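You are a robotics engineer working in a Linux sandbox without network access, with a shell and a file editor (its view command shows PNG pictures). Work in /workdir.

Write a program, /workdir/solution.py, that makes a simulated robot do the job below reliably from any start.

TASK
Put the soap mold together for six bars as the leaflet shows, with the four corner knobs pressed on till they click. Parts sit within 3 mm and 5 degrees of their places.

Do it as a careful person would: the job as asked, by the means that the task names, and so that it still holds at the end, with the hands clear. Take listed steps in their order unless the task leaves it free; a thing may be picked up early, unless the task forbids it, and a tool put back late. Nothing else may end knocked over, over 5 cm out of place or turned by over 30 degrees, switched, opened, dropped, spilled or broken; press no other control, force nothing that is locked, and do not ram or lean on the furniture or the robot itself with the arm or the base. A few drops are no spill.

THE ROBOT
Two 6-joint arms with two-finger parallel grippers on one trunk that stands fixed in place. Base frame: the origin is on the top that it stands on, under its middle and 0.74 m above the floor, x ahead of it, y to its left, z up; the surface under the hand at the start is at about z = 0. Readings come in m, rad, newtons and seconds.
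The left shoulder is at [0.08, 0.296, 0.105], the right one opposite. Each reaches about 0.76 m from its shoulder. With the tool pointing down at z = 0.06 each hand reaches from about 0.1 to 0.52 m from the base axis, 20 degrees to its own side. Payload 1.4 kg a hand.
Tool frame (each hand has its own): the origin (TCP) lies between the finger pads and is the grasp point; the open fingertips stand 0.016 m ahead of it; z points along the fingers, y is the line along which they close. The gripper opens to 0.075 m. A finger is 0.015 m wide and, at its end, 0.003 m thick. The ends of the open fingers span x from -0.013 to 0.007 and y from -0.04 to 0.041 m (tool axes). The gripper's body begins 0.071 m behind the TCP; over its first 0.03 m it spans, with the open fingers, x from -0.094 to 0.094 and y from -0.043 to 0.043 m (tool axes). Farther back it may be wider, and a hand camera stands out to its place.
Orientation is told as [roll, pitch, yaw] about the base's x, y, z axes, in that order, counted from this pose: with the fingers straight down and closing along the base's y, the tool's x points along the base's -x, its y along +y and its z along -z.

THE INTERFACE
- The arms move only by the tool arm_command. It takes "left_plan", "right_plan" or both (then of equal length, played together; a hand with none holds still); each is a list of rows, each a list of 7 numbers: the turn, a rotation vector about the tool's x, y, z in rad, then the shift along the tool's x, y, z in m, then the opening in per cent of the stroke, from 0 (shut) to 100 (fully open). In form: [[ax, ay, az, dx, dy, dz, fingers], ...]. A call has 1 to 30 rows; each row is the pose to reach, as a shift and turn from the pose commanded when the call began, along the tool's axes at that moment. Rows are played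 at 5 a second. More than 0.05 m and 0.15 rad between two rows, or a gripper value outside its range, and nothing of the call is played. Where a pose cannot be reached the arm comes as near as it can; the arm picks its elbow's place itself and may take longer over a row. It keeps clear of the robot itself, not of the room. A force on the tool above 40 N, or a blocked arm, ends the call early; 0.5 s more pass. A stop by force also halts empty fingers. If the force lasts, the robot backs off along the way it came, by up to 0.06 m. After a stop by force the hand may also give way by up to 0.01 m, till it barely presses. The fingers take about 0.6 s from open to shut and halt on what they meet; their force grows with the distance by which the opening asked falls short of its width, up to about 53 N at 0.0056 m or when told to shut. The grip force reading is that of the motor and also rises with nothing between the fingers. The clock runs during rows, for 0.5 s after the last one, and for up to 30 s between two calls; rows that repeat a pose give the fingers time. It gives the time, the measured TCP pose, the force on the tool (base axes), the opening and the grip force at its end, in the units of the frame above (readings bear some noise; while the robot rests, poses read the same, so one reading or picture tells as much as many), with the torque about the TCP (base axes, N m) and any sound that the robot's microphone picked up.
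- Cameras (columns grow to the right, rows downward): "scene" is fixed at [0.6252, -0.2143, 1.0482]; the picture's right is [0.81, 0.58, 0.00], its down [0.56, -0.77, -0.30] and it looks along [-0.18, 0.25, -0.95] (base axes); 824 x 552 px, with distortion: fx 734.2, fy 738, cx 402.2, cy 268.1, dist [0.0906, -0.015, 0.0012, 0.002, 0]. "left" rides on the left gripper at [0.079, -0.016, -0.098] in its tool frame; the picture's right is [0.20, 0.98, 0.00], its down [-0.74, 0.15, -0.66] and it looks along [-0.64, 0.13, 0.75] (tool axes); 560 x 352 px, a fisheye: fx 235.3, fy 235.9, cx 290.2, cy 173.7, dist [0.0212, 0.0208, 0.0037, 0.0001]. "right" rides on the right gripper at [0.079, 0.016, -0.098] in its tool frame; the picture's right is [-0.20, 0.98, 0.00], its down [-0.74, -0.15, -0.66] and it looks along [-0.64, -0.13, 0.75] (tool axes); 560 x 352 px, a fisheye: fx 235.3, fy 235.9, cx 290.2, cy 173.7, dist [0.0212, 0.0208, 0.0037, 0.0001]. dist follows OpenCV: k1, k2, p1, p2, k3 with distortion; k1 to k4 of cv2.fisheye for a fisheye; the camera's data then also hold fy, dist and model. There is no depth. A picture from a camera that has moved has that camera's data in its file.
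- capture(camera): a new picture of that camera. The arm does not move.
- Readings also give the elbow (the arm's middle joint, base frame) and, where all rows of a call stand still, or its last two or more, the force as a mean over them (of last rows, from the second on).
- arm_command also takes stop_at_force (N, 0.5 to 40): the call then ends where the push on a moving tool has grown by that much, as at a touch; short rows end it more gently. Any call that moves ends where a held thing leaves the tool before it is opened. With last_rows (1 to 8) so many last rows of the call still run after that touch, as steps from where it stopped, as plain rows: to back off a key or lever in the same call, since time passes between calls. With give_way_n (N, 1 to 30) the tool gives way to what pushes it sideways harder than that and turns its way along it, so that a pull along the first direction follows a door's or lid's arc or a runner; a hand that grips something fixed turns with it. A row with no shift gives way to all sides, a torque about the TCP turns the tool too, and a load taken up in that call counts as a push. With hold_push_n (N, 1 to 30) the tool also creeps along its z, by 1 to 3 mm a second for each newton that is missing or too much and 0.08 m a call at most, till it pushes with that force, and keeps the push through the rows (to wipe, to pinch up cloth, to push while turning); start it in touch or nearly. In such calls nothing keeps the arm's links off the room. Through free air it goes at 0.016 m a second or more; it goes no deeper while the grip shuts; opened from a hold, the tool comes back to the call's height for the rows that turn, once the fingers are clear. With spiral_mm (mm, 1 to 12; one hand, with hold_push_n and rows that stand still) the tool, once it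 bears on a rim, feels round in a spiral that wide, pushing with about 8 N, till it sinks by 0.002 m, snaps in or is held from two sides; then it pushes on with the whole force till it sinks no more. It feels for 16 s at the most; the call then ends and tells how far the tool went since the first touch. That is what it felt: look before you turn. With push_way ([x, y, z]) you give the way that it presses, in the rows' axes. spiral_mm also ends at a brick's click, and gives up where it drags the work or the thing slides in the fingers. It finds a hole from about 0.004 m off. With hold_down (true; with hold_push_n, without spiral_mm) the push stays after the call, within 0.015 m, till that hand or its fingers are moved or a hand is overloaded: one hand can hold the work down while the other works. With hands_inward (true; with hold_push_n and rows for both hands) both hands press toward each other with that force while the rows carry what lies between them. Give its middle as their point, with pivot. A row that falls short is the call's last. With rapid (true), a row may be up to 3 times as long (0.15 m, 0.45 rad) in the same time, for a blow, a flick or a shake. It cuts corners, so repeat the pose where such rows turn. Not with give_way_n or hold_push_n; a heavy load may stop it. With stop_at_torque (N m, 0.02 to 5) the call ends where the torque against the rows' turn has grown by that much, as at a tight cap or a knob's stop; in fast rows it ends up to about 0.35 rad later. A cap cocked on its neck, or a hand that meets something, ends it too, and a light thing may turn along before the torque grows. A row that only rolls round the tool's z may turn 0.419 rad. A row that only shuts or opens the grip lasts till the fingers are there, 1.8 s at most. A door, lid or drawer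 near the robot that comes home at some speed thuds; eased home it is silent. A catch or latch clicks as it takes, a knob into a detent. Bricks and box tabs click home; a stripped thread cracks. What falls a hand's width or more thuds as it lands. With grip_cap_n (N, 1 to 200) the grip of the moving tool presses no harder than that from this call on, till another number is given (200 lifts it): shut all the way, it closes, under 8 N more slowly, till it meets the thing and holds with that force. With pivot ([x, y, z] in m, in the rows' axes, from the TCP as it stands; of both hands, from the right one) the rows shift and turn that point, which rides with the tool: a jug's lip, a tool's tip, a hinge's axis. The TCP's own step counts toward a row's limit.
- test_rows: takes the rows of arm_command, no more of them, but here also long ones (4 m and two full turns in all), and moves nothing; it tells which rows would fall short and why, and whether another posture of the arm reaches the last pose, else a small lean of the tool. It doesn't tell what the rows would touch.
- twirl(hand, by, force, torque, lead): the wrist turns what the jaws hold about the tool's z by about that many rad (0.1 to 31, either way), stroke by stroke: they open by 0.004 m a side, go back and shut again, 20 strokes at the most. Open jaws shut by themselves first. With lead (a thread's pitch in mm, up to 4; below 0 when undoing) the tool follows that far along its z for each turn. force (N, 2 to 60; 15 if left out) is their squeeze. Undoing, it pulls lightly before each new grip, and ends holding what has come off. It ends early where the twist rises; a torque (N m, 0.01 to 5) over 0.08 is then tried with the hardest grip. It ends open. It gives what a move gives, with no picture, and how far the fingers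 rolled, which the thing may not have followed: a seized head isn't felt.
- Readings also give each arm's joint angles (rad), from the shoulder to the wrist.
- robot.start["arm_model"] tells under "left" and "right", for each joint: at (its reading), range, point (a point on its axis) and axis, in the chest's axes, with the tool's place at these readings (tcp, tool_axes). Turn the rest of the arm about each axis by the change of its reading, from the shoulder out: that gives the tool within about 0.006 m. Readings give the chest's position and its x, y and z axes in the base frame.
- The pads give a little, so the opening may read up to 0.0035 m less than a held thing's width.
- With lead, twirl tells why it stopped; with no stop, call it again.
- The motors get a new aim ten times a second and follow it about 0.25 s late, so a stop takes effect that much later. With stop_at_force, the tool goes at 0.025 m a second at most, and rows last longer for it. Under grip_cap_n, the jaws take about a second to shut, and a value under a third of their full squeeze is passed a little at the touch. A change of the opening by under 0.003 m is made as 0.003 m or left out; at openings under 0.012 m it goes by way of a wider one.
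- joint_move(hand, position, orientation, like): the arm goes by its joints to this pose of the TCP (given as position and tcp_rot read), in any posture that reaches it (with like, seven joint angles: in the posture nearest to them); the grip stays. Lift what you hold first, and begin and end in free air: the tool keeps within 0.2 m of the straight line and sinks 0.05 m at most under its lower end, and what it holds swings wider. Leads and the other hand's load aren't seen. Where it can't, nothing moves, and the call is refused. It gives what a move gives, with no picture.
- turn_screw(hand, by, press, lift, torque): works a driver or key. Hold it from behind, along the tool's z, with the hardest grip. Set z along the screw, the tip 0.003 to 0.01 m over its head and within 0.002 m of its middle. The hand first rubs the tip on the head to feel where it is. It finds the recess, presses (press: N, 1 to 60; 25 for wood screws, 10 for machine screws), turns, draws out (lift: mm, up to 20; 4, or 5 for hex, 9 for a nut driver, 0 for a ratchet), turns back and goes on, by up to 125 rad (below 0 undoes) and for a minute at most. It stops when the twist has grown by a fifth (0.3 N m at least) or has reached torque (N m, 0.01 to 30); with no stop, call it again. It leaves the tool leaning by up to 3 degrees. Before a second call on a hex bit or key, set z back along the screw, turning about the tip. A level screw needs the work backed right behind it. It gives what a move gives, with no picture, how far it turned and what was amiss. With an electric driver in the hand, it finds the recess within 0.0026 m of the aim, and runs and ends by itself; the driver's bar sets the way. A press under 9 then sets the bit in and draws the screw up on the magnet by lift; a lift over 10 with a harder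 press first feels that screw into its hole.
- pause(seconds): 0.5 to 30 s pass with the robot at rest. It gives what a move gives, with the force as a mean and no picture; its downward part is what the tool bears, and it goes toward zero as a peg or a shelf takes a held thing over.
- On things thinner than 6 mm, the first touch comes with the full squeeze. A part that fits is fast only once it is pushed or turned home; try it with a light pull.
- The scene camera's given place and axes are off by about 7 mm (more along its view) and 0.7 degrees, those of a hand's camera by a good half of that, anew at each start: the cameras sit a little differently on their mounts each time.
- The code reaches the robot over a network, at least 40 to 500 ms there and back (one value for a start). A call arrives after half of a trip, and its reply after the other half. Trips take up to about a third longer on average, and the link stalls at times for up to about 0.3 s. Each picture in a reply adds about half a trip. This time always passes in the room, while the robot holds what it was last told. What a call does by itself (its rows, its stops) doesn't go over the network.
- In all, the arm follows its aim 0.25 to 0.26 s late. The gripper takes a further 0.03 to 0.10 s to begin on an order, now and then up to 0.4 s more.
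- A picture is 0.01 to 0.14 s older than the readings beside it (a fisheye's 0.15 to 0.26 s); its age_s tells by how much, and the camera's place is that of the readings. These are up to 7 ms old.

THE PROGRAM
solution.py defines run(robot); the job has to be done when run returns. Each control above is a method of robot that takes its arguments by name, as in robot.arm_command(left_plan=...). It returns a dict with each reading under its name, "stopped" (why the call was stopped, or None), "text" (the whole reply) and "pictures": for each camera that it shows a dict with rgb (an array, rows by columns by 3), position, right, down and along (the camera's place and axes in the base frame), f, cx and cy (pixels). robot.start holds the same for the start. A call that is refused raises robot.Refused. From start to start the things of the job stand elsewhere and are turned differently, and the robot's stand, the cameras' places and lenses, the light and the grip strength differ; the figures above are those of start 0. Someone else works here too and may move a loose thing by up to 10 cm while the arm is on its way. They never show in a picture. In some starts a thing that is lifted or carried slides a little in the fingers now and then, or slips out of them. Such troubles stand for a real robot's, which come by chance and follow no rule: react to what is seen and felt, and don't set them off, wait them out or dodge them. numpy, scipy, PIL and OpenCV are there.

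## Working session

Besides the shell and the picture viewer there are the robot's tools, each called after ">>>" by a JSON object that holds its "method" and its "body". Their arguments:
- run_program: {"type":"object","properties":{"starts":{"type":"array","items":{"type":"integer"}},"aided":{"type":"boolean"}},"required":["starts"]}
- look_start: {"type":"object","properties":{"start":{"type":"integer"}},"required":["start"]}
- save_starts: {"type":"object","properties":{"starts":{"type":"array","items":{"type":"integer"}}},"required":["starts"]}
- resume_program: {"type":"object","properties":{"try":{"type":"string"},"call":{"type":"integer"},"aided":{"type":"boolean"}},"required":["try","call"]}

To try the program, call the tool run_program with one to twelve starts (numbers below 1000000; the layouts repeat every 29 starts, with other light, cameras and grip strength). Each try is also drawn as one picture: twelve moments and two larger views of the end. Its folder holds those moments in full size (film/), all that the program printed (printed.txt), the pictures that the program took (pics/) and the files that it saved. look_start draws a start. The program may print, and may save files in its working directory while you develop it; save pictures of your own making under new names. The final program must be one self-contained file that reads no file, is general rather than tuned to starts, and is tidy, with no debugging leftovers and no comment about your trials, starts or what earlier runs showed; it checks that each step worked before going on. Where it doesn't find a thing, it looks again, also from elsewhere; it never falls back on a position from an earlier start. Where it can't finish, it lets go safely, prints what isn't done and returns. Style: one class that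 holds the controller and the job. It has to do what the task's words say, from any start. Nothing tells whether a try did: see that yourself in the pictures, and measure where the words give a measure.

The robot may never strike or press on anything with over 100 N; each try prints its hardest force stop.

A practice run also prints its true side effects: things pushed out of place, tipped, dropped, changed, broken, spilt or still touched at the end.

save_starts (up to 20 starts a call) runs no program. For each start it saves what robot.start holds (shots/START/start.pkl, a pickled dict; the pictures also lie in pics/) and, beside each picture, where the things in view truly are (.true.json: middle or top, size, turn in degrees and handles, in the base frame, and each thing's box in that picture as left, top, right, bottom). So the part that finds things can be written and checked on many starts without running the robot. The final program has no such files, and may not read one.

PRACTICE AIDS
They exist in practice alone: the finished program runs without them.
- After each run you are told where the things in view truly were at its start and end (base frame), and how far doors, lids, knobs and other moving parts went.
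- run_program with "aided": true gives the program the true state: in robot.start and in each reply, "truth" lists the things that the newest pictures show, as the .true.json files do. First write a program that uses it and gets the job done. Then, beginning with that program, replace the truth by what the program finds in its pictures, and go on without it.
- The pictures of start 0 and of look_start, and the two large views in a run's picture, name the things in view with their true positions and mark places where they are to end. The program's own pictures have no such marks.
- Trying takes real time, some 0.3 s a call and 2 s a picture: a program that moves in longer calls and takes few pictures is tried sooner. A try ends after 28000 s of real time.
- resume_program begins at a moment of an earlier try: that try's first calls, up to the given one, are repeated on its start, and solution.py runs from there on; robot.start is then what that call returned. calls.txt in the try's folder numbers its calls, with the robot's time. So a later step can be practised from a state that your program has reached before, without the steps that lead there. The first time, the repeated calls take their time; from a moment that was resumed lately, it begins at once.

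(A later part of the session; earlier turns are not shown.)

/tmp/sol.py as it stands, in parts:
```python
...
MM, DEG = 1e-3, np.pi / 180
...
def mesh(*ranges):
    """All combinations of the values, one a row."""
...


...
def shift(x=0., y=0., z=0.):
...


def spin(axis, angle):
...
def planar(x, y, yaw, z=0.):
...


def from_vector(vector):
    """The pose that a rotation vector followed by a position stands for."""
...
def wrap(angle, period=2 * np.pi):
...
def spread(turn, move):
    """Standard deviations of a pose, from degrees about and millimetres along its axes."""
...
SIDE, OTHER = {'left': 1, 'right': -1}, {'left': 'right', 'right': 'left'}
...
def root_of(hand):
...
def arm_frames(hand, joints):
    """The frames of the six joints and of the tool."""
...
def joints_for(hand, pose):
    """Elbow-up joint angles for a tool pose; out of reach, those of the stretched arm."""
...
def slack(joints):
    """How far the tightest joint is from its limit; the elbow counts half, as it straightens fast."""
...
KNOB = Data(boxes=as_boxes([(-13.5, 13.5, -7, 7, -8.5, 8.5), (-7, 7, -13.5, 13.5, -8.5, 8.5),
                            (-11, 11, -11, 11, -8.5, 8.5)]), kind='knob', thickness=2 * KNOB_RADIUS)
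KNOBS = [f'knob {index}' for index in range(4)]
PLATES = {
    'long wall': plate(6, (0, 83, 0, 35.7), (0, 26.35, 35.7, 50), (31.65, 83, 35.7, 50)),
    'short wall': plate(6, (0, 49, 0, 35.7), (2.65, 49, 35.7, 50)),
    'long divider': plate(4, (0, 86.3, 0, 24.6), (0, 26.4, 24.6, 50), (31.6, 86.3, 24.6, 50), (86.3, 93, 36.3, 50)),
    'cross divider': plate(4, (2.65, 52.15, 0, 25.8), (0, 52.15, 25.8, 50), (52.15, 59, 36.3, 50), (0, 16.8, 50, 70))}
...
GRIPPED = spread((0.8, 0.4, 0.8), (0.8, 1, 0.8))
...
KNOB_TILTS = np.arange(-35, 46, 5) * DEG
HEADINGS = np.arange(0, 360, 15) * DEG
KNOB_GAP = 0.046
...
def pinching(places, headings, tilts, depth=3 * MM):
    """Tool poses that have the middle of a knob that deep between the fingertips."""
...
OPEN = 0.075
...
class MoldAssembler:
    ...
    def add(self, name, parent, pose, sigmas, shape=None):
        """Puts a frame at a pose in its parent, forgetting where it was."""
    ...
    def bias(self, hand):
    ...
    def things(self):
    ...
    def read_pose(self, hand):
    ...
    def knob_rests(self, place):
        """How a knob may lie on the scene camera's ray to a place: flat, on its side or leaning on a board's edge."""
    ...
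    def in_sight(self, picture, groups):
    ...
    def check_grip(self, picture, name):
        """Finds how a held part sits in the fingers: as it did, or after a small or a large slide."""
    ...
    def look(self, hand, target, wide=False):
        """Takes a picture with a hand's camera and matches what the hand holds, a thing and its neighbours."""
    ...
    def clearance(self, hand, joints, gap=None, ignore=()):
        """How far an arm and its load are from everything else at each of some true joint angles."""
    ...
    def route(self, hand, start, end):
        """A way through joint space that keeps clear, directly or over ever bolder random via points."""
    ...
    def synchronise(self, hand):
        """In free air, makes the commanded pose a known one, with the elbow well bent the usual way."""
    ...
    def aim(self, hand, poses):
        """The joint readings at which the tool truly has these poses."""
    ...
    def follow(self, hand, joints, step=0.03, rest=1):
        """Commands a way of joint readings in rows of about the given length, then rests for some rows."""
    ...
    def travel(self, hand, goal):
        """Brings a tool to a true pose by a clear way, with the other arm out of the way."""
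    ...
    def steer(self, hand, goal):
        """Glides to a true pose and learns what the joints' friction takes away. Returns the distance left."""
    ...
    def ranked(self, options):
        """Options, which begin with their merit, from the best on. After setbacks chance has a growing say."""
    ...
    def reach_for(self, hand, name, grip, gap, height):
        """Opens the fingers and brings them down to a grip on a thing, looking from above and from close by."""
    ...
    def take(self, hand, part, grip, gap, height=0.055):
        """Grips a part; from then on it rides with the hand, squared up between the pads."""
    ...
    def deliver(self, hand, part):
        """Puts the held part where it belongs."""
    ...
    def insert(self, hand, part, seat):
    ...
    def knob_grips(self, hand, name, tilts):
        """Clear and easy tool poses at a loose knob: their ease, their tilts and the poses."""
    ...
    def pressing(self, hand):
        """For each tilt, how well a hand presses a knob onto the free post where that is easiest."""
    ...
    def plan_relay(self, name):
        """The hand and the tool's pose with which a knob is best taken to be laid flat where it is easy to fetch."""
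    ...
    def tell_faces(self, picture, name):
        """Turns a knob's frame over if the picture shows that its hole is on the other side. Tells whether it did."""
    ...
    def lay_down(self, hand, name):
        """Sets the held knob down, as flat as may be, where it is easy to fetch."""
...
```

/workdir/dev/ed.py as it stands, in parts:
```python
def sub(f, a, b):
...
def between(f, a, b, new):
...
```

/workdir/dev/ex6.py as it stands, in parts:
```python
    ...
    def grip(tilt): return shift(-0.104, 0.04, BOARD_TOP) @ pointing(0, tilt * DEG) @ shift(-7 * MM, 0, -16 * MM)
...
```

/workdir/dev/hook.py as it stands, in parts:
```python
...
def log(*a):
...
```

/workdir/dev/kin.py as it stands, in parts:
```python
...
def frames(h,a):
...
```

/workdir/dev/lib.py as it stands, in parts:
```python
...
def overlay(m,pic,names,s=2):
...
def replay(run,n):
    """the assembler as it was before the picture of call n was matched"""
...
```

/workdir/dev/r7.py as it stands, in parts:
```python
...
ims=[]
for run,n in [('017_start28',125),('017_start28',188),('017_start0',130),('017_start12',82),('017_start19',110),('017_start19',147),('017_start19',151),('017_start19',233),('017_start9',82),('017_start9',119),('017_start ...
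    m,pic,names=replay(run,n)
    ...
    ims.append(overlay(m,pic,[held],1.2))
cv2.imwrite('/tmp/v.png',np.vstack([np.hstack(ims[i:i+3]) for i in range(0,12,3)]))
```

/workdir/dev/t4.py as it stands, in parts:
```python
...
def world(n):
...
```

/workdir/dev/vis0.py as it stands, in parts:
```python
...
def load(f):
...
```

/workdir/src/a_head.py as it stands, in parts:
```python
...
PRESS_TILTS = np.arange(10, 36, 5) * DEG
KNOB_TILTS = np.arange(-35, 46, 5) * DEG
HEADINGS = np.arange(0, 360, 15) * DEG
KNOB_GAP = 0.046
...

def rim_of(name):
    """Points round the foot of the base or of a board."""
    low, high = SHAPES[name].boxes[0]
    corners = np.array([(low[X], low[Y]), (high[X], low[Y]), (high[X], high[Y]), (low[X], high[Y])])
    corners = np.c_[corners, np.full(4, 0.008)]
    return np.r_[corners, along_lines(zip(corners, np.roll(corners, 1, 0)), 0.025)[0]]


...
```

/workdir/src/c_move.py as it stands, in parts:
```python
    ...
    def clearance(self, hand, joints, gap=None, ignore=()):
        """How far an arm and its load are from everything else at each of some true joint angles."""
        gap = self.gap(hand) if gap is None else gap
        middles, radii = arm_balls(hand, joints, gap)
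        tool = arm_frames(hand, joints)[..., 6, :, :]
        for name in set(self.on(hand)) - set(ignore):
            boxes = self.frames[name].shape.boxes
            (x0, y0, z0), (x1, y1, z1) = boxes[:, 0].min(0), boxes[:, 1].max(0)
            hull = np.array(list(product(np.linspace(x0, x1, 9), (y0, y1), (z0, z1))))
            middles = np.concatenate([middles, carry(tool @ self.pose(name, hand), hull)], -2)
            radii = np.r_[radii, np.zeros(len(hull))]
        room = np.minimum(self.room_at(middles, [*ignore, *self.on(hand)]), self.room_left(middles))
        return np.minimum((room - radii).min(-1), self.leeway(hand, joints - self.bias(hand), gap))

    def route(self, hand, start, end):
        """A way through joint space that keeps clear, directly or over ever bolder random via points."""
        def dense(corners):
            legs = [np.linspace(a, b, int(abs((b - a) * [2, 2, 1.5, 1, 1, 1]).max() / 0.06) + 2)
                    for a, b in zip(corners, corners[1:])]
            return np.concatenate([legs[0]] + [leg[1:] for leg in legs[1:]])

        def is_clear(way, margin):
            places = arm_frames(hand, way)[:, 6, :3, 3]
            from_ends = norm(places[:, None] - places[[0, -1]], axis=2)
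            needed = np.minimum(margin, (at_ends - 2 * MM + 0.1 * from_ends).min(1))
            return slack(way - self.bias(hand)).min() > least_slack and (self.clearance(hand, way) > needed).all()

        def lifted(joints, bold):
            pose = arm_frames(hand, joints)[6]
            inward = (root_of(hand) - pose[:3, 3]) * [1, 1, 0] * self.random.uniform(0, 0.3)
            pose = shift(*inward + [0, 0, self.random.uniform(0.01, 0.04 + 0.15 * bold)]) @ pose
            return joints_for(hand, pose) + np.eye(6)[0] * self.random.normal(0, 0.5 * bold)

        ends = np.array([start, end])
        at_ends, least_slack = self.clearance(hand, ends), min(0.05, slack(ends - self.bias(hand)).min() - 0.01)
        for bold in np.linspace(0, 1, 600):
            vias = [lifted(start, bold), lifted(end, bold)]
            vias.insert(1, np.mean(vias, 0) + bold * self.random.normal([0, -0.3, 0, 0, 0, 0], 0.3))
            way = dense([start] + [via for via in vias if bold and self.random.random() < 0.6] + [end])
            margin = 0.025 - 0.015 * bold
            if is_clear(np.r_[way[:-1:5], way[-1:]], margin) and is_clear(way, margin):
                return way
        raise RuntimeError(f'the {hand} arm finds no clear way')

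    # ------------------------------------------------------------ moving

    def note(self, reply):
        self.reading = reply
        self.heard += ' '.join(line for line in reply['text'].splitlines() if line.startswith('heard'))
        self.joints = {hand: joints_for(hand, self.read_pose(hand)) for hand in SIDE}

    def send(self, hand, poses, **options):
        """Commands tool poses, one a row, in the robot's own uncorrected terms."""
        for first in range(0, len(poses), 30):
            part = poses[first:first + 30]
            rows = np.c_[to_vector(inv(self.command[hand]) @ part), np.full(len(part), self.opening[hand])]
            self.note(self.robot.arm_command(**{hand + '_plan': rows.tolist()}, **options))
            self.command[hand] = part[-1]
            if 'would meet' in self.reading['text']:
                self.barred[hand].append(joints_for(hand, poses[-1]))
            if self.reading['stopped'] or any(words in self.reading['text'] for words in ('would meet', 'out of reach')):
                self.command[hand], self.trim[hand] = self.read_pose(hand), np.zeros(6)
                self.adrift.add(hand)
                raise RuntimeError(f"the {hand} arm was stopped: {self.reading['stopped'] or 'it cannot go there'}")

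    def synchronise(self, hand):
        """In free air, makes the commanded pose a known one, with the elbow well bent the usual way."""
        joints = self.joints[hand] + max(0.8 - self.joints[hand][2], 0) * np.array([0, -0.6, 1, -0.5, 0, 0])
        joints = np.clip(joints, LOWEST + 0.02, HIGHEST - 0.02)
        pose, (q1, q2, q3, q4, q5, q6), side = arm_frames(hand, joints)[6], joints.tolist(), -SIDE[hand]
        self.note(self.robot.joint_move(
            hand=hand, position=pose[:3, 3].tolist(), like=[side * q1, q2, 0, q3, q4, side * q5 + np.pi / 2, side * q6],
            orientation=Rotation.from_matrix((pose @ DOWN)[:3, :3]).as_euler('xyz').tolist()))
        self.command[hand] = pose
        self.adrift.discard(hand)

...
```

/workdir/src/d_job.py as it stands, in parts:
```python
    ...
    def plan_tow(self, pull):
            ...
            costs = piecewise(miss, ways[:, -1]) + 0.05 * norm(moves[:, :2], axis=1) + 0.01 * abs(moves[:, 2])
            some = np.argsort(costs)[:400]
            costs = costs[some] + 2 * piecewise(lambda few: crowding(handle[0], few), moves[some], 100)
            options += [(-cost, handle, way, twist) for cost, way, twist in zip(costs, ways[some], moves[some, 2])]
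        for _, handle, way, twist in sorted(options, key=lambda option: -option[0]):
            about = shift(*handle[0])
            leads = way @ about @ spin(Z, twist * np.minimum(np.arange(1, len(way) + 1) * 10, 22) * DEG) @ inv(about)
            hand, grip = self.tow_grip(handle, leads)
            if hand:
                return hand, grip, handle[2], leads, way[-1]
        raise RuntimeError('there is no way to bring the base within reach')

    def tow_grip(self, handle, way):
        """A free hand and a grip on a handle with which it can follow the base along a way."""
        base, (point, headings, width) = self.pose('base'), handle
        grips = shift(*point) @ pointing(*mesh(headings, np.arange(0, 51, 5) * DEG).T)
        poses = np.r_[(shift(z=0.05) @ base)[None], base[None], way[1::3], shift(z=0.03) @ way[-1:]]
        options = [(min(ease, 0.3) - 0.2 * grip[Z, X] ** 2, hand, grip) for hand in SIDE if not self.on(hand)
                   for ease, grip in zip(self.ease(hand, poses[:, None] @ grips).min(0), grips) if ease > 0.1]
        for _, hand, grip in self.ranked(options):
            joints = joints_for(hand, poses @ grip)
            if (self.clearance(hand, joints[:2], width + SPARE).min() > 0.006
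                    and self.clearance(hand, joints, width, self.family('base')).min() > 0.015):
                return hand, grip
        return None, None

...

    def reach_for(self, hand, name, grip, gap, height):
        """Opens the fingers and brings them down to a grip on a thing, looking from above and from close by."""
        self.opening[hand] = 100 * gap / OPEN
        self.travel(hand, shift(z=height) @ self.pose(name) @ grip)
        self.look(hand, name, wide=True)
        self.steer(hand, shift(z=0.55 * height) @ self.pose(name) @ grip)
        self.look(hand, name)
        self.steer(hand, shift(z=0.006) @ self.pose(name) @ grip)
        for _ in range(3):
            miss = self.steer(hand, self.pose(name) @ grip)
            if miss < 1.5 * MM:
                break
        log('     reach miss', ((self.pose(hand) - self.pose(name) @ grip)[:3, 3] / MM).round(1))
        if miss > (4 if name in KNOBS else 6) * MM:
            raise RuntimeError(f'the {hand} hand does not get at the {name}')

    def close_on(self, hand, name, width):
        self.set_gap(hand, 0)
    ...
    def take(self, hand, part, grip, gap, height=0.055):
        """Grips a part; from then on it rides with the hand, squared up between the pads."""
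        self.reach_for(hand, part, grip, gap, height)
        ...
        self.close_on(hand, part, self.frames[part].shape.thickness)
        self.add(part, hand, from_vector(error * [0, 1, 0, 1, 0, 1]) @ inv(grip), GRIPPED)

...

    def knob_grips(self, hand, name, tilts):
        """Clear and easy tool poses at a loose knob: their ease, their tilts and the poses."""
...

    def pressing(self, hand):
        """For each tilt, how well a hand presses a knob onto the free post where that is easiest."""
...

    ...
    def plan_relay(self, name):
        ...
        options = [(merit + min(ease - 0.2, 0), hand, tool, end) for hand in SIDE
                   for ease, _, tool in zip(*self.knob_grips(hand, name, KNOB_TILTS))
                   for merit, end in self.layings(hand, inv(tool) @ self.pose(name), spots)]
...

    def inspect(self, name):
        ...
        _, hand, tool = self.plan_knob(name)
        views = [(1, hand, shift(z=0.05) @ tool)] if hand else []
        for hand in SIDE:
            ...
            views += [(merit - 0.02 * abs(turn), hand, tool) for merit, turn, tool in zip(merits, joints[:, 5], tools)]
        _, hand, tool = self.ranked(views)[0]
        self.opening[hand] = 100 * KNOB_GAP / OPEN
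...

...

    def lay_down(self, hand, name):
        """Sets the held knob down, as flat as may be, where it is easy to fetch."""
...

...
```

```bash
cd /workdir/dev; export OMP_NUM_THREADS=1 OPENBLAS_NUM_THREADS=1; cat t8.py; python3 - <<'EOF'
import json
for n in range(29):
    T=json.load(open(f'/workdir/shots/{n}/pics/000_scene.true.json'))['things']
    sb=[x for x in T if x['name']=='parts board']
    K=[x for x in T if 'knob' in x['name']]
    print(n,[ (round(x['centre'][0],3),round(x['centre'][1],3),round(x['yaw'])) for x in sb], ' '.join(f"({x['centre'][0]:.3f},{x['centre'][1]:.3f},{x['centre'][2]*1000:.0f},t{x['tilt']:.0f})" for x in K))
EOF
```

```text
# coverage of knob places: can a flat knob be looked at and taken?
from t4 import *
n=int(sys.argv[1]);r,m,pic,off=world(n)
for k in m.things():
    if k[:-2] in PLATES or k in KNOBS: m.frames[k].shape=None
if m.pose('base')[0,3]>0.44 and m.pose('short board')[1,3]<0.3: m.add('base',None,planar(0.43,-0.17,-60*DEG),spread(0,0))
xs,ys=(np.arange(0.46,-0.03,-0.03),np.arange(0.34,-0.12,-0.03)) if n not in(2,22,25) else (np.arange(0.62,0.15,-0.03),np.arange(0.7,0.25,-0.03))
print('     ',' '.join(f'{y:5.2f}' for y in ys))
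name='knob 0'
for x in xs:
    o=f'{x:5.2f} '
    for y in ys:
        m.frames[name].shape=None
        z=0.01*(distance_to(SHAPES['short board'].boxes[:1],carry(inv(m.pose('short board')),np.array([[x,y,0.005]])))[0]<0)
        if m.room_at(np.array([x,y,z+0.016])[None])[0]<0.0145: o+='      ';continue
        m.add(name,None,shift(x,y,z+0.0085),spread(0,0),KNOB)
        merit,hand,tool=m.plan_knob(name);c=hand and hand[0].upper()
        if not hand:
            try: hand,tool=m.plan_relay(name);c=hand[0]
            except RuntimeError: o+='   -- ';continue
        t=time.time()
        try: m.route(hand,m.homes[hand],joints_for(hand,shift(z=0.05)@tool));c+=f'{min(time.time()-t,9):.0f}'
        except RuntimeError: c+='!'
        o+=f'   {c} '
    print(o,flush=True)
0 [(0.225, 0.089, -4), (0.776, 0.095, 2)] (0.145,-0.006,19,t0) (0.200,0.025,19,t0) (0.117,0.109,19,t0) (0.352,0.142,15,t36)
1 [(0.225, 0.093, 0), (0.768, 0.085, -3)] (0.165,0.222,15,t29) (0.153,-0.011,19,t0) (0.337,0.031,19,t0) (0.191,0.050,19,t0)
2 [(0.403, -0.103, -91), (0.393, 0.475, -90)] (0.310,0.580,19,t0) (0.328,0.495,19,t0) (0.308,0.372,19,t0) (0.353,0.352,15,t35)
3 [(0.225, 0.093, 0), (0.766, 0.084, 12)] (0.094,0.158,9,t0) (0.101,0.077,14,t30) (0.122,0.009,19,t0) (0.309,0.028,19,t0)
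4 [(0.225, 0.093, 0), (0.775, 0.093, 0)] (0.347,0.076,16,t39) (0.350,0.172,14,t29) (0.203,0.035,19,t0) (0.103,0.157,15,t36)
5 [(0.207, 0.08, 10)] (0.160,0.035,19,t0) (0.237,0.033,19,t0) (0.104,0.048,19,t0) (0.301,0.031,19,t0)
6 [(0.229, 0.094, 3)] (0.195,0.046,19,t0) (0.109,0.034,15,t32) (0.265,0.031,19,t0) (0.359,0.214,14,t85)
7 [(0.215, 0.086, -1), (0.78, 0.099, 1)] (0.105,0.070,19,t0) (0.217,0.028,19,t0) (0.121,0.220,14,t26) (0.350,0.002,9,t0)
8 [(0.219, 0.101, -4), (0.771, 0.092, 2)] (0.111,0.184,19,t0) (0.111,0.126,19,t0) (0.199,0.062,19,t0) (0.124,0.053,19,t0)
9 [(0.225, 0.093, 0)] (0.126,-0.007,19,t0) (0.093,0.047,14,t85) (0.113,0.143,19,t0) (0.349,0.154,15,t30)
10 [(0.225, 0.093, 0), (0.771, 0.083, -3)] (0.101,0.002,14,t29) (0.350,0.184,14,t28) (0.137,0.220,15,t36) (0.331,-0.011,19,t0)
11 [(0.225, 0.093, 0), (0.763, 0.087, -11)] (0.153,0.028,19,t0) (0.099,0.109,14,t28) (0.257,0.028,19,t0) (0.309,0.028,19,t0)
12 [(0.225, 0.093, 0), (0.781, 0.095, 3)] (0.118,0.088,19,t0) (0.205,0.058,19,t0) (0.095,0.176,9,t0) (0.309,0.028,19,t0)
13 [(0.225, 0.093, 0), (0.748, 0.093, 9)] (0.117,0.181,19,t0) (0.249,0.036,19,t0) (0.090,0.079,14,t85) (0.348,-0.007,15,t34)
14 [(0.225, 0.093, 0), (0.739, 0.103, -3)] (0.142,0.055,19,t0) (0.101,-0.001,15,t30) (0.208,0.031,19,t0) (0.349,0.052,15,t30)
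15 [(0.225, 0.093, 0)] (0.121,0.054,19,t0) (0.205,0.028,19,t0) (0.257,0.028,19,t0) (0.309,0.028,19,t0)
16 [(0.225, 0.093, 0), (0.764, 0.094, -2)] (0.139,0.036,19,t0) (0.115,0.094,19,t0) (0.257,0.028,19,t0) (0.362,0.018,14,t85)
17 [(0.227, 0.075, 5), (0.745, 0.104, -2)] (0.100,0.117,15,t36) (0.128,0.003,19,t0) (0.321,0.020,19,t0) (0.361,0.120,14,t90)
18 [(0.225, 0.093, 0), (0.788, 0.093, -2)] (0.101,0.082,15,t33) (0.202,0.058,19,t0) (0.171,0.221,15,t33) (0.257,0.037,19,t0)
19 [(0.225, 0.093, 0), (0.794, 0.106, 1)] (0.134,0.056,19,t0) (0.350,0.208,14,t28) (0.220,0.023,19,t0) (0.309,0.028,19,t0)
20 [(0.205, 0.094, -9), (0.792, 0.092, -8)] (0.124,0.063,19,t0) (0.175,0.033,19,t0) (0.112,0.209,19,t0) (0.348,0.079,9,t0)
21 [(0.243, 0.094, 2)] (0.218,0.045,19,t0) (0.118,0.215,14,t32) (0.123,0.016,15,t33) (0.330,0.032,19,t0)
22 [(0.4, -0.107, -90), (0.393, 0.475, -90)] (0.379,0.585,19,t0) (0.295,0.614,14,t85) (0.352,0.506,19,t0) (0.310,0.367,19,t0)
23 [(0.225, 0.093, 0), (0.756, 0.092, 5)] (0.130,0.003,19,t0) (0.205,0.028,19,t0) (0.113,0.085,19,t0) (0.309,0.028,19,t0)
24 [(0.225, 0.093, 0), (0.783, 0.084, -1)] (0.121,0.023,19,t0) (0.101,0.171,14,t32) (0.285,0.041,19,t0) (0.329,-0.011,19,t0)
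25 [(0.397, -0.084, -87), (0.393, 0.475, -90)] (0.437,0.598,15,t34) (0.337,0.535,19,t0) (0.328,0.443,19,t0) (0.328,0.391,19,t0)
26 [(0.225, 0.093, 0), (0.782, 0.105, -3)] (0.101,0.125,15,t29) (0.205,0.028,19,t0) (0.257,0.028,19,t0) (0.361,0.092,14,t90)
27 [(0.225, 0.093, 0), (0.766, 0.105, 3)] (0.206,0.223,14,t28) (0.125,0.012,19,t0) (0.102,0.100,15,t35) (0.333,0.012,19,t0)
28 [(0.231, 0.093, -1), (0.776, 0.088, 12)] (0.336,-0.008,19,t0) (0.209,0.028,19,t0) (0.354,0.127,15,t39) (0.160,0.222,15,t33)
```

```bash
cd /workdir/dev; export OMP_NUM_THREADS=1 OPENBLAS_NUM_THREADS=1; cat ed.py; cp -r ../src /tmp/src_020; python3 - <<'EOF'
from ed import *
sub(A,'''def rim_of(name):''','''def backed(tools, distance):
    """Tool poses drawn back by about a distance, half along the fingers and half upward in their plane."""
    return tools @ shift(distance / 2 * tools[..., Z, X], 0, distance / 2 * (tools[..., Z, Z] - 1))


def rim_of(name):''')
sub(A,"KNOB_TILTS = np.arange(-35, 46, 5) * DEG","KNOB_TILTS = np.arange(-35, 46, 5) * DEG\nANY_TILTS = np.arange(-130, 131, 10) * DEG")
between(D,"    def knob_grips(self, hand, name, tilts):","    def pressing(self, hand):",'''    def knob_grips(self, hand, name, tilts, lifts=(0,)):
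        """Clear and easy tool poses that pinch a loose knob's rim: their merit, tilts against its axis and poses."""
        pose = self.pose(name)
        axis = pose[:3, Z] * np.sign(pose[Z, Z] + 1e-9)
        lean = np.arccos(min(axis[Z], 1))
        own = shift(*pose[:3, 3]) @ spin(Z, np.arctan2(axis[Y], axis[X])) @ spin(Y, lean)
        headings, tilts, lifts = mesh(HEADINGS, tilts, lifts).T
        tools = shift(z=lifts) @ own @ pinching(np.zeros(3), headings, tilts, (3 + 4 * np.sin(lean) ** 2) * MM)
        ways = np.array([backed(tools, distance) for distance in (0, 0.025, 0.05)])
        ease = self.ease(hand, ways).min(0)
        some = np.flatnonzero((ease > 0.05) & (tools[:, Z, Z] < -0.65) & (abs(tools[:, Z, Y]) < 0.6))
        joints = joints_for(hand, ways[:, some])
        room = self.clearance(hand, joints, KNOB_GAP, [name]).min(0, initial=1)
        leeway = self.leeway(hand, joints - self.bias(hand), KNOB_GAP).min(0, initial=1)
        merit = (np.minimum(ease[some], 0.3) + 15 * np.minimum(room - 0.004, 0) + 10 * np.minimum(leeway - 0.015, 0)
                 - 8 * lifts[some] - 0.15 * abs(tools[some, Z, Y]))
        return merit[room > 0], tilts[some[room > 0]], tools[some[room > 0]]

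''')
sub(D,"zip(*self.knob_grips(hand, name, KNOB_TILTS))","zip(*self.knob_grips(hand, name, ANY_TILTS, (0, 3 * MM, 6 * MM)))")
sub(C,"self.leeway(hand, joints - self.bias(hand), gap))","self.leeway(hand, joints - self.bias(hand), gap) + 0.006)")
EOF
cat > t9.py <<'EOF'
from t4 import *
for n in map(int,sys.argv[1:]):
    r,m,pic,off=world(n)
    for k in m.things():
        if k[:-2] in PLATES: m.frames[k].shape=None
    for h in SIDE: m.joints[h]=m.homes[h]
    K=[x for x in r.true if 'knob' in x['name']]
    m.add('short board',None,shift(*-off)@m.pose('short board'),spread(0,0))
    if m.pose('base')[0,3]>0.44 and m.pose('short board')[1,3]<0.3: m.add('base',None,planar(0.43,-0.17,-60*DEG),spread(0,0))
    for name,x in zip(KNOBS,K):
        c=np.array(x['centre'])
        m.add(name,None,shift(*c),spread(0,0),KNOB)
        rests=[p for p,s in m.knob_rests(c) if abs(np.arccos(p[2,2])/DEG-x['tilt'])<15 and abs(p[2,3]-c[2])<0.004]
        m.add(name,None,rests[0],spread(0,0))
    for name,x in zip(KNOBS,K):
        if norm(np.array(x['centre'][:2])-[0.06,0.3])>0.16 and x['centre'][0]>0.11: continue
        o=f"{n} {x['centre']} t{x['tilt']}"
        for hand in SIDE:
            t=time.time()
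            me,ti,to=m.knob_grips(hand,name,ANY_TILTS,(0,3*MM,6*MM))
            if not len(me): o+=f' | {hand} none';continue
            i=me.argmax();j=joints_for(hand,to[i])
            o+=f' | {hand} n{len(me)} m{me[i]:.2f} z{to[i][:3,2].round(2)} roll{np.arcsin(to[i][2,1])/DEG:.0f} lee {m.leeway(hand,j,KNOB_GAP)/MM:.0f} ease {m.ease(hand,to[i]):.2f}'
        print(o,flush=True)
EOF
python3 t9.py 1 3 7 8 9 10 12 13 14 18 20 21 24 28
```

```text
def sub(f, a, b):
    s=open(f).read(); assert s.count(a)==1,(f,a,s.count(a)); open(f,'w').write(s.replace(a,b))
def between(f, a, b, new):
    s=open(f).read(); i=s.index(a); j=s.index(b,i); open(f,'w').write(s[:i]+new+s[j:])
A,B,C,D=['/workdir/src/'+x for x in ('a_head.py','b_see.py','c_move.py','d_job.py')]
1 [0.165, 0.222, 0.015] t29 | left n66 m0.24 z[ 0.    0.31 -0.95] roll0 lee 15 ease 0.46 | right n21 m0.30 z[ 0.    0.62 -0.79] roll0 lee 19 ease 0.58
3 [0.094, 0.158, 0.009] t0 | left n59 m0.21 z[ 0.  0. -1.] roll0 lee 15 ease 0.57 | right n51 m0.21 z[-0.35  0.35 -0.87] roll0 lee 16 ease 0.59
3 [0.101, 0.077, 0.014] t30 | left n92 m0.30 z[-0.31 -0.   -0.95] roll0 lee 30 ease 0.54 | right n104 m0.30 z[ 0.03  0.   -1.  ] roll0 lee 28 ease 0.49
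7 [0.105, 0.07, 0.019] t0 | left n237 m0.30 z[-0.48 -0.13 -0.87] roll0 lee 57 ease 0.55 | right n204 m0.30 z[ 0.17  0.   -0.98] roll0 lee 18 ease 0.50
7 [0.121, 0.22, 0.014] t26 | left n4 m-0.16 z[-0.54  0.13 -0.83] roll-22 lee -4 ease 0.33 | right none
8 [0.111, 0.184, 0.019] t0 | left n77 m0.23 z[-0.15  0.09 -0.98] roll0 lee 13 ease 0.47 | right n46 m0.30 z[-0.45  0.45 -0.77] roll0 lee 16 ease 0.58
9 [0.093, 0.047, 0.014] t85 | left n29 m0.26 z[-0.47  0.   -0.88] roll0 lee 29 ease 0.50 | right n27 m0.29 z[-0.31  0.   -0.95] roll0 lee 24 ease 0.48
10 [0.101, 0.002, 0.014] t29 | left n55 m0.28 z[-0.44 -0.23 -0.87] roll8 lee 19 ease 0.41 | right n66 m0.28 z[-0.45  0.22 -0.87] roll-8 lee 19 ease 0.39
10 [0.137, 0.22, 0.015] t36 | left n23 m0.03 z[-0.2   0.28 -0.94] roll-8 lee 2 ease 0.40 | right n14 m0.17 z[-0.47  0.5  -0.72] roll15 lee 6 ease 0.43
12 [0.095, 0.176, 0.009] t0 | left n25 m0.11 z[-0.12  0.12 -0.98] roll0 lee 8 ease 0.49 | right n27 m0.18 z[-0.32  0.56 -0.77] roll0 lee 12 ease 0.70
13 [0.117, 0.181, 0.019] t0 | left n87 m0.26 z[ 0.  0. -1.] roll0 lee 11 ease 0.52 | right n44 m0.30 z[-0.35  0.35 -0.87] roll0 lee 19 ease 0.49
13 [0.09, 0.079, 0.014] t85 | left n39 m0.30 z[-0.31  0.   -0.95] roll0 lee 22 ease 0.57 | right n45 m0.30 z[ 0.03  0.   -1.  ] roll0 lee 27 ease 0.50
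14 [0.101, -0.001, 0.015] t30 | left n44 m0.28 z[-0.45 -0.22 -0.87] roll8 lee 19 ease 0.40 | right n62 m0.28 z[-0.44  0.23 -0.87] roll-8 lee 19 ease 0.40
18 [0.101, 0.082, 0.015] t33 | left n102 m0.30 z[-0.31 -0.   -0.95] roll0 lee 33 ease 0.54 | right n112 m0.30 z[ 0.21  0.   -0.98] roll0 lee 28 ease 0.50
18 [0.171, 0.221, 0.015] t33 | left n120 m0.26 z[ 0.   -0.37 -0.93] roll0 lee 11 ease 0.41 | right n21 m0.30 z[-0.    0.62 -0.79] roll0 lee 24 ease 0.58
20 [0.112, 0.209, 0.019] t0 | left n36 m0.11 z[-0.17  0.04 -0.98] roll0 lee 4 ease 0.44 | right n13 m0.17 z[-0.56  0.32 -0.77] roll0 lee 3 ease 0.36
21 [0.118, 0.215, 0.014] t32 | left n54 m0.13 z[ 0.04  0.13 -0.99] roll8 lee 6 ease 0.46 | right n36 m0.20 z[-0.24  0.37 -0.9 ] roll15 lee 9 ease 0.37
24 [0.101, 0.171, 0.014] t32 | left n75 m0.14 z[ 0.45  0.15 -0.88] roll27 lee 15 ease 0.47 | right n74 m0.21 z[-0.25  0.61 -0.75] roll-22 lee 15 ease 0.80
28 [0.16, 0.222, 0.015] t33 | left n61 m0.19 z[ 0.01  0.31 -0.95] roll0 lee 11 ease 0.45 | right n19 m0.29 z[ 0.01  0.62 -0.79] roll0 lee 14 ease 0.58
```

```bash
cd /workdir/dev; export OMP_NUM_THREADS=1 OPENBLAS_NUM_THREADS=1; python3 - <<'EOF'
from ed import *
between(C,"    def route(self, hand, start, end):","    # ------------------------------------------------------------ moving",'''    def route(self, hand, start, end):
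        """A way through joint space that keeps clear: direct, over random via points, or over the best ones varied."""
        def dense(vias, step):
            corners = [start, *vias, end]
            legs = [np.linspace(a, b, int(abs((b - a) * [2, 2, 1.5, 1, 1, 1]).max() / step) + 2)
                    for a, b in zip(corners, corners[1:])]
            return np.concatenate([legs[0]] + [leg[1:] for leg in legs[1:]])

        def lacks(way, margins):
            """For each margin, how much room and slack the way lacks. Near its ends it needs less."""
            places = arm_frames(hand, way)[:, 6, :3, 3]
            near_ends = (at_ends - 2 * MM + 0.1 * norm(places[:, None] - places[[0, -1]], axis=2)).min(1)
            room = np.minimum.outer(margins, near_ends) - self.clearance(hand, way)
            return np.maximum(room, 0).sum(1) + 0.1 * np.maximum(least_slack - slack(way - self.bias(hand)), 0).sum()

        def lifted(joints, bold):
            pose = arm_frames(hand, joints)[6]
            inward = (root_of(hand) - pose[:3, 3]) * [1, 1, 0] * self.random.uniform(-0.3 * bold, 0.3)
            pose = shift(*inward + [0, 0, self.random.uniform(0.01, 0.04 + 0.15 * bold)]) @ pose
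            return joints_for(hand, pose) + np.eye(6)[0] * self.random.normal(0, 0.5 * bold)

        ends, best = np.array([start, end]), (np.inf, [])
        at_ends, least_slack = self.clearance(hand, ends), min(0.05, slack(ends - self.bias(hand)).min() - 0.01)
        for bold in np.linspace(0, 1, 1200):
            if bold < 0.1 or self.random.random() < 0.3:
                vias = [lifted(start, bold), lifted(end, bold)]
                vias.insert(1, np.mean(vias, 0) + bold * self.random.normal([0, -0.2, 0, 0, 0, 0], 0.4))
                vias = [via for via in vias if bold and self.random.random() < 0.6]
            else:
                vias, way = list(best[1]), dense(best[1], 0.3)
                index = self.random.integers(len(vias) + 1)
                if len(vias) < 4 and (index == len(vias) or self.random.random() < 0.2):
                    vias.insert(index, np.average([start, *vias, end][index:index + 2], 0, self.random.random(2)))
                index = min(index, len(vias) - 1)
                vias[index] = vias[index] + self.random.normal(0, self.random.uniform(0.02, 0.25), 6)
            margins = np.array([0.025 - 0.015 * bold, 0.025])
            lack = lacks(dense(vias, 0.24), margins) * 4
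            if lack[0] == 0 or lack[1] < best[0]:
                lack = lacks(dense(vias, 0.06), margins)
            if lack[0] == 0:
                return dense(vias, 0.06)
            best = min(best, (lack[1], vias), key=lambda trial: trial[0])
        raise RuntimeError(f'the {hand} arm finds no clear way')

''')
sub(C,"vias, way = list(best[1]), dense(best[1], 0.3)","vias = list(best[1])")
EOF
sed -i 's/m.route(hand,m.homes\[hand\],joints_for(hand,shift(z=0.05)@tool));c+=f.*$/w=m.route(hand,m.homes[hand],joints_for(hand,backed(tool,0.05)));c+=f"{min(time.time()-t,9):.0f}"/' t8.py; (timeout 550 python3 t8.py 0 > /tmp/o1 & timeout 550 python3 t8.py 2 > /tmp/o2; wait); cat /tmp/o1 /tmp/o2
```

```text
       0.34  0.31  0.28  0.25  0.22  0.19  0.16  0.13  0.10  0.07  0.04  0.01 -0.02 -0.05 -0.08 -0.11
 0.46                            L0    L0    L0    L0    L0    R0    R0    R0    R0                   
 0.43                            L0    L0    L0    L0    R0    R0    R0    R0    R0                   
 0.40                            L0    L0    L0    R0    R0    R0    R0    R0    R0                   
 0.37                            L0    L0    L0    R0    R0    R0    R0    R0    R0    R0             
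 0.34                                  L0    L0    R0    R0                            R0             
 0.31                                              R0          R0    R0    R0    R0    R0    R0       
 0.28                                              R0          R0    R0    R0    R0    R0    R0    R0 
 0.25    l0    l0    L0    L0                      R0          R0    R0    R0    R0    R0    R0    R0 
 0.22    L0    L0    L0    L0    L0                            R0    R0    R0    R0    R0    R0    R0 
 0.19    L0    L0    L0    L0    R0          R0                R0    R0    R0          R0    R0    R0 
 0.16    l1    l0    l0    R0    R0          R0                R0    R0    R0          R0    R0    R0 
 0.13    --    --    --    r0    R0    R0    R0    R0    R0    R0    R0    R0          R0    R0    R0 
 0.10                            l0    R0    R0    R0                                  R0    R0    R0 
 0.07                            --    l0    R0    R0    R0    R0    L0    L0    R0    R0    R0    R0 
 0.04                            --    --    R0    R0    R0    L0                            R0    R0 
 0.01                      --    l1    l1    R0    R0    R0    l1                            R0    R0 
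-0.02    --    --    l1    l2    l1    R0    L1    L1    L3    l2                            R0    R0 
       0.70  0.67  0.64  0.61  0.58  0.55  0.52  0.49  0.46  0.43  0.40  0.37  0.34  0.31  0.28
 0.62    --    --    --    l0    l0    L0    L0    L0    l0                                     
 0.59    --    --    l0    L0    L0    L0    L0    L0    l0                                     
 0.56    l0    l0    L0    L0    L0    L0    L0    L0    L0                                     
 0.53    L0    L0    L0    L0    L0    L0    L0    L0    L0                                     
 0.50    L0    L0    L0          L0    L0    L0    L0    L0    L0    L0          L0    L0    L0 
 0.47    L0    L0    L0                                        L0                L0    L0    L0 
 0.44    L0    L0    L0          L0    L0    L0    L0    L0    L0    L0          L0    L0    L0 
 0.41    L0    L0    L0                                        L0                L0    L0       
 0.38    L0    L0    L0                            L0          L0                L0    L0       
 0.35    L0    L0    L0          L0    L0    L0    L0    L0    L0    L0          L0    L0       
 0.32    L0    L0    L0          L0    L0    L0    L0    L0    L0    L0          L0    L0       
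 0.29    L0    L0    L0          L0    L0    L0    L0    L0    L0    L0          L0    L0       
 0.26    L0    L0    L0                                                          L0             
 0.23    L0    L0    L0    L0    L0    L0    L0    L0    L0    L0    L0    L0    L0             
 0.20    L0    L0    L0    L0    L0    L0    L0    L0    L0    L0    L0    L0    L0             
 0.17    L0    L0    L0    L0    L0    L0    L0    L0    L0    L0    L0    L0    L0    L0    l0 
```

```bash
cd /workdir/dev; export OMP_NUM_THREADS=1 OPENBLAS_NUM_THREADS=1; python3 - <<'EOF'
from ed import *
between(D,"    def reach_for(self, hand, name, grip, gap, height):","        log('     reach miss'",'''    def reach_for(self, hand, name, grip, gap, height):
        """Opens the fingers and brings them down to a grip on a thing, looking from above and from close by."""
        def over(distance):
            tool = self.pose(name) @ grip
            return backed(tool, distance) if name in KNOBS else shift(z=distance) @ tool

        self.opening[hand] = 100 * gap / OPEN
        self.travel(hand, over(height))
        self.look(hand, name, wide=True)
        self.steer(hand, over(0.55 * height))
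        self.look(hand, name)
        self.steer(hand, over(0.006))
        for _ in range(3):
            miss = self.steer(hand, over(0))
            if miss < 1.5 * MM:
                break
''')
sub(D,'''        self.add(part, hand, from_vector(error * [0, 1, 0, 1, 0, 1]) @ inv(grip), GRIPPED)''','''        square = spin(Z, wrap(np.arctan2(-grip[X, Y], grip[Y, Y]), np.pi))
        self.add(part, hand, from_vector(error * [0, 1, 0, 1, 0, 1]) @ inv(grip) @ square, GRIPPED)''')
between(D,"        views = [(1, hand, shift(z=0.05) @ tool)] if hand else []","        _, hand, tool = self.ranked(views)[0]",'''        views = [(1, hand, backed(tool, 0.05))] if hand else []
        headings, tilts = mesh(HEADINGS, KNOB_TILTS[:-2]).T
        tools = backed(pinching(self.pose(name)[:3, 3], headings, tilts), 0.065)
        for hand in SIDE:
            joints = joints_for(hand, tools)
            merits = np.minimum(self.ease(hand, tools), 8 * self.clearance(hand, joints, KNOB_GAP).clip(-1, 0.03))
            merits -= 0.02 * abs(joints[:, 5]) + 0.05 * abs(tilts - 20 * DEG)
            views += [(merit, hand, tool) for merit, tool in zip(merits, tools)]
''')
between(D,'''        if hand:
            self.take(hand, name, inv(self.pose(name)) @ tool, KNOB_GAP)''',"    def lay_down(self, hand, name):",'''        if hand:
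            self.take_knob(hand, name, tool)
            return self.deliver(hand, name)
        for _ in range(2):
            hand, tool = self.plan_relay(name)
            self.travel(hand, backed(tool, 0.05))
            if not self.tell_faces(self.look(hand, name, wide=True), name):
                self.take_knob(hand, name, tool)
                return self.lay_down(hand, name)
        raise RuntimeError(f'it is not clear which way round the {name} lies')

    def take_knob(self, hand, name, tool):
        self.take(hand, name, inv(self.pose(name)) @ tool, KNOB_GAP, 0.05)
        tool = self.pose(hand)
        self.follow(hand, self.aim(hand, np.array([shift(z=0.008) @ tool, backed(tool, 0.045)])), 0.008)

''')
between(C,"            if 'would meet' in self.reading['text']:","    def synchronise(self, hand):",'''            stopped, refused = self.reading['stopped'], 'would meet' in self.reading['text']
            if stopped or refused or 'out of reach' in self.reading['text']:
                self.command[hand], self.trim[hand] = self.read_pose(hand), np.zeros(6)
                self.adrift.add(hand)
                if stopped or norm((self.command[hand] - part[-1])[:3, 3]) > 0.008:
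                    self.barred[hand] += [joints_for(hand, poses[-1])] * refused
                    raise RuntimeError(f"the {hand} arm was stopped: {stopped or 'it cannot go there'}")

''')
sub(D,'''        if miss > (4 if name in KNOBS else 6) * MM:
''','''        if miss > (4 if name in KNOBS else 6) * MM:
            self.barred[hand] += [self.aim(hand, over(0))] * (hand in self.adrift)
''')
EOF
grep -n "barred" ../src/*.py
```

```text
../src/b_see.py:19:        self.barred, self.mirages, self.heard = {hand: [] for hand in SIDE}, [], ''
../src/c_move.py:70:        return np.min([slack(joints)] + [2 * abs(joints - barred).max(-1) - 0.4 for barred in self.barred[hand]], 0)
../src/c_move.py:177:                    self.barred[hand] += [joints_for(hand, poses[-1])] * refused
../src/d_job.py:184:            self.barred[hand] += [self.aim(hand, over(0))] * (hand in self.adrift)
```

```bash
cd /workdir/dev; export OMP_NUM_THREADS=1 OPENBLAS_NUM_THREADS=1; cat > r9.py <<'EOF'
from lib import *
ims=[]
for n in (196,201,209,217):
    fs=sorted(glob.glob('/workdir/runs/017_start28/state_*.pkl'))
    ns=[int(f[-7:-4]) for f in fs]
    print([k for k in ns if 185<k<240]);break
for n in [k for k in ns if 196<=k<=230][:6]:
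    m,pic,names=replay('017_start28',n)
    held=[k for k in m.things() if m.frames[k].parent in SIDE]
    if held and m.in_sight(pic,held):
        try: m.check_grip(pic,held[0])
        except RuntimeError as e: print(e)
        print(n,held,'tcp in part',m.pose(m.frames[held[0]].parent,held[0])[:3,3], 'pitch',np.arcsin(m.pose(held[0])[2,0])/DEG)
    ims.append(overlay(m,pic,held or names[:1],1.2))
ims+= [ims[0]*0]*(6-len(ims))
ims=[cv2.resize(i,(672,422)) for i in ims]
cv2.imwrite('/tmp/v.png',np.vstack([np.hstack(ims[i:i+3]) for i in range(0,6,3)]))
EOF
python3 r9.py; grep -E "^(20[0-9]|21[0-9]|22[0-9]) " ../runs/017_start28/truth.txt | grep -o -E "^[0-9]+|long div[^|]*"; awk '$1>=203 && $1<=212' ../runs/017_start28/trace.txt
```

```text
[188, 191, 195, 197, 199, 201, 209, 215, 217, 220, 227, 230, 234, 238]
     slip [np.float64(1.1), np.float64(2.6), np.float64(19.0)] [  0.1   6.   -0.4  -7.8  -0.5 -24.9]
209 ['long divider 2'] tcp in part [-0.049  0.     0.062] pitch -6.527793144551149
     slip [np.float64(7.9), np.float64(12.9), np.float64(15.1)] [  0.2   5.3  -0.2  -9.4  -0.4 -21.5]
215 ['long divider 2'] tcp in part [-0.047  0.     0.06 ] pitch 3.842337945024252
     slip [np.float64(1.9), np.float64(5.3), np.float64(-6.9)] [ 2.7 -7.7  0.1 -1.9  1.1 -1.4]
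217 ['long divider 2'] tcp in part [-0.042  0.001  0.049] pitch 7.757294954615832
201
long divider [0.614, 0.172, 0.035] 1.0 0 
209
long divider [0.431, -0.164, 0.09] -64.0 7 
210
long divider [0.431, -0.164, 0.09] -64.0 7 
211
long divider [0.431, -0.164, 0.09] -64.0 7 
215
long divider [0.295, 0.244, 0.326] -14.0 3 
217
long divider [0.429, -0.165, 0.093] -64.0 7 
220
long divider [0.43, -0.169, 0.077] -65.0 16 
227
long divider [0.432, -0.173, 0.069] -65.0 14 
203 473.4 left [0.567, 0.1692, 0.0503] [0.03, -0.777, 0.016] [0.0, -0.1, 0.5] 0.0341
204 475.4 left [0.5671, 0.1693, 0.0495] [0.028, -0.777, 0.023] [0.3, 0.1, 0.1] 0.0031
205 476.7 left [0.5672, 0.1698, 0.0496] [0.028, -0.775, 0.022] [0.2, 0.4, -0.3] 0.0031
206 479.0 left [0.5649, 0.1702, 0.0661] [0.035, -0.757, 0.017] [0.8, 0.0, -0.8] 0.0031
207 481.0 left [0.5624, 0.1708, 0.1131] [0.042, -0.742, 0.011] [-0.6, 0.1, -0.6] 0.0031
208 488.0 left [0.4124, -0.1271, 0.1343] [0.007, -0.756, -1.096] [-1.7, 1.8, -0.9] 0.0031
212 492.3 left [0.4119, -0.1259, 0.1325] [0.007, -0.751, -1.094] [1.5, -1.3, 0.1] 0.0031
```

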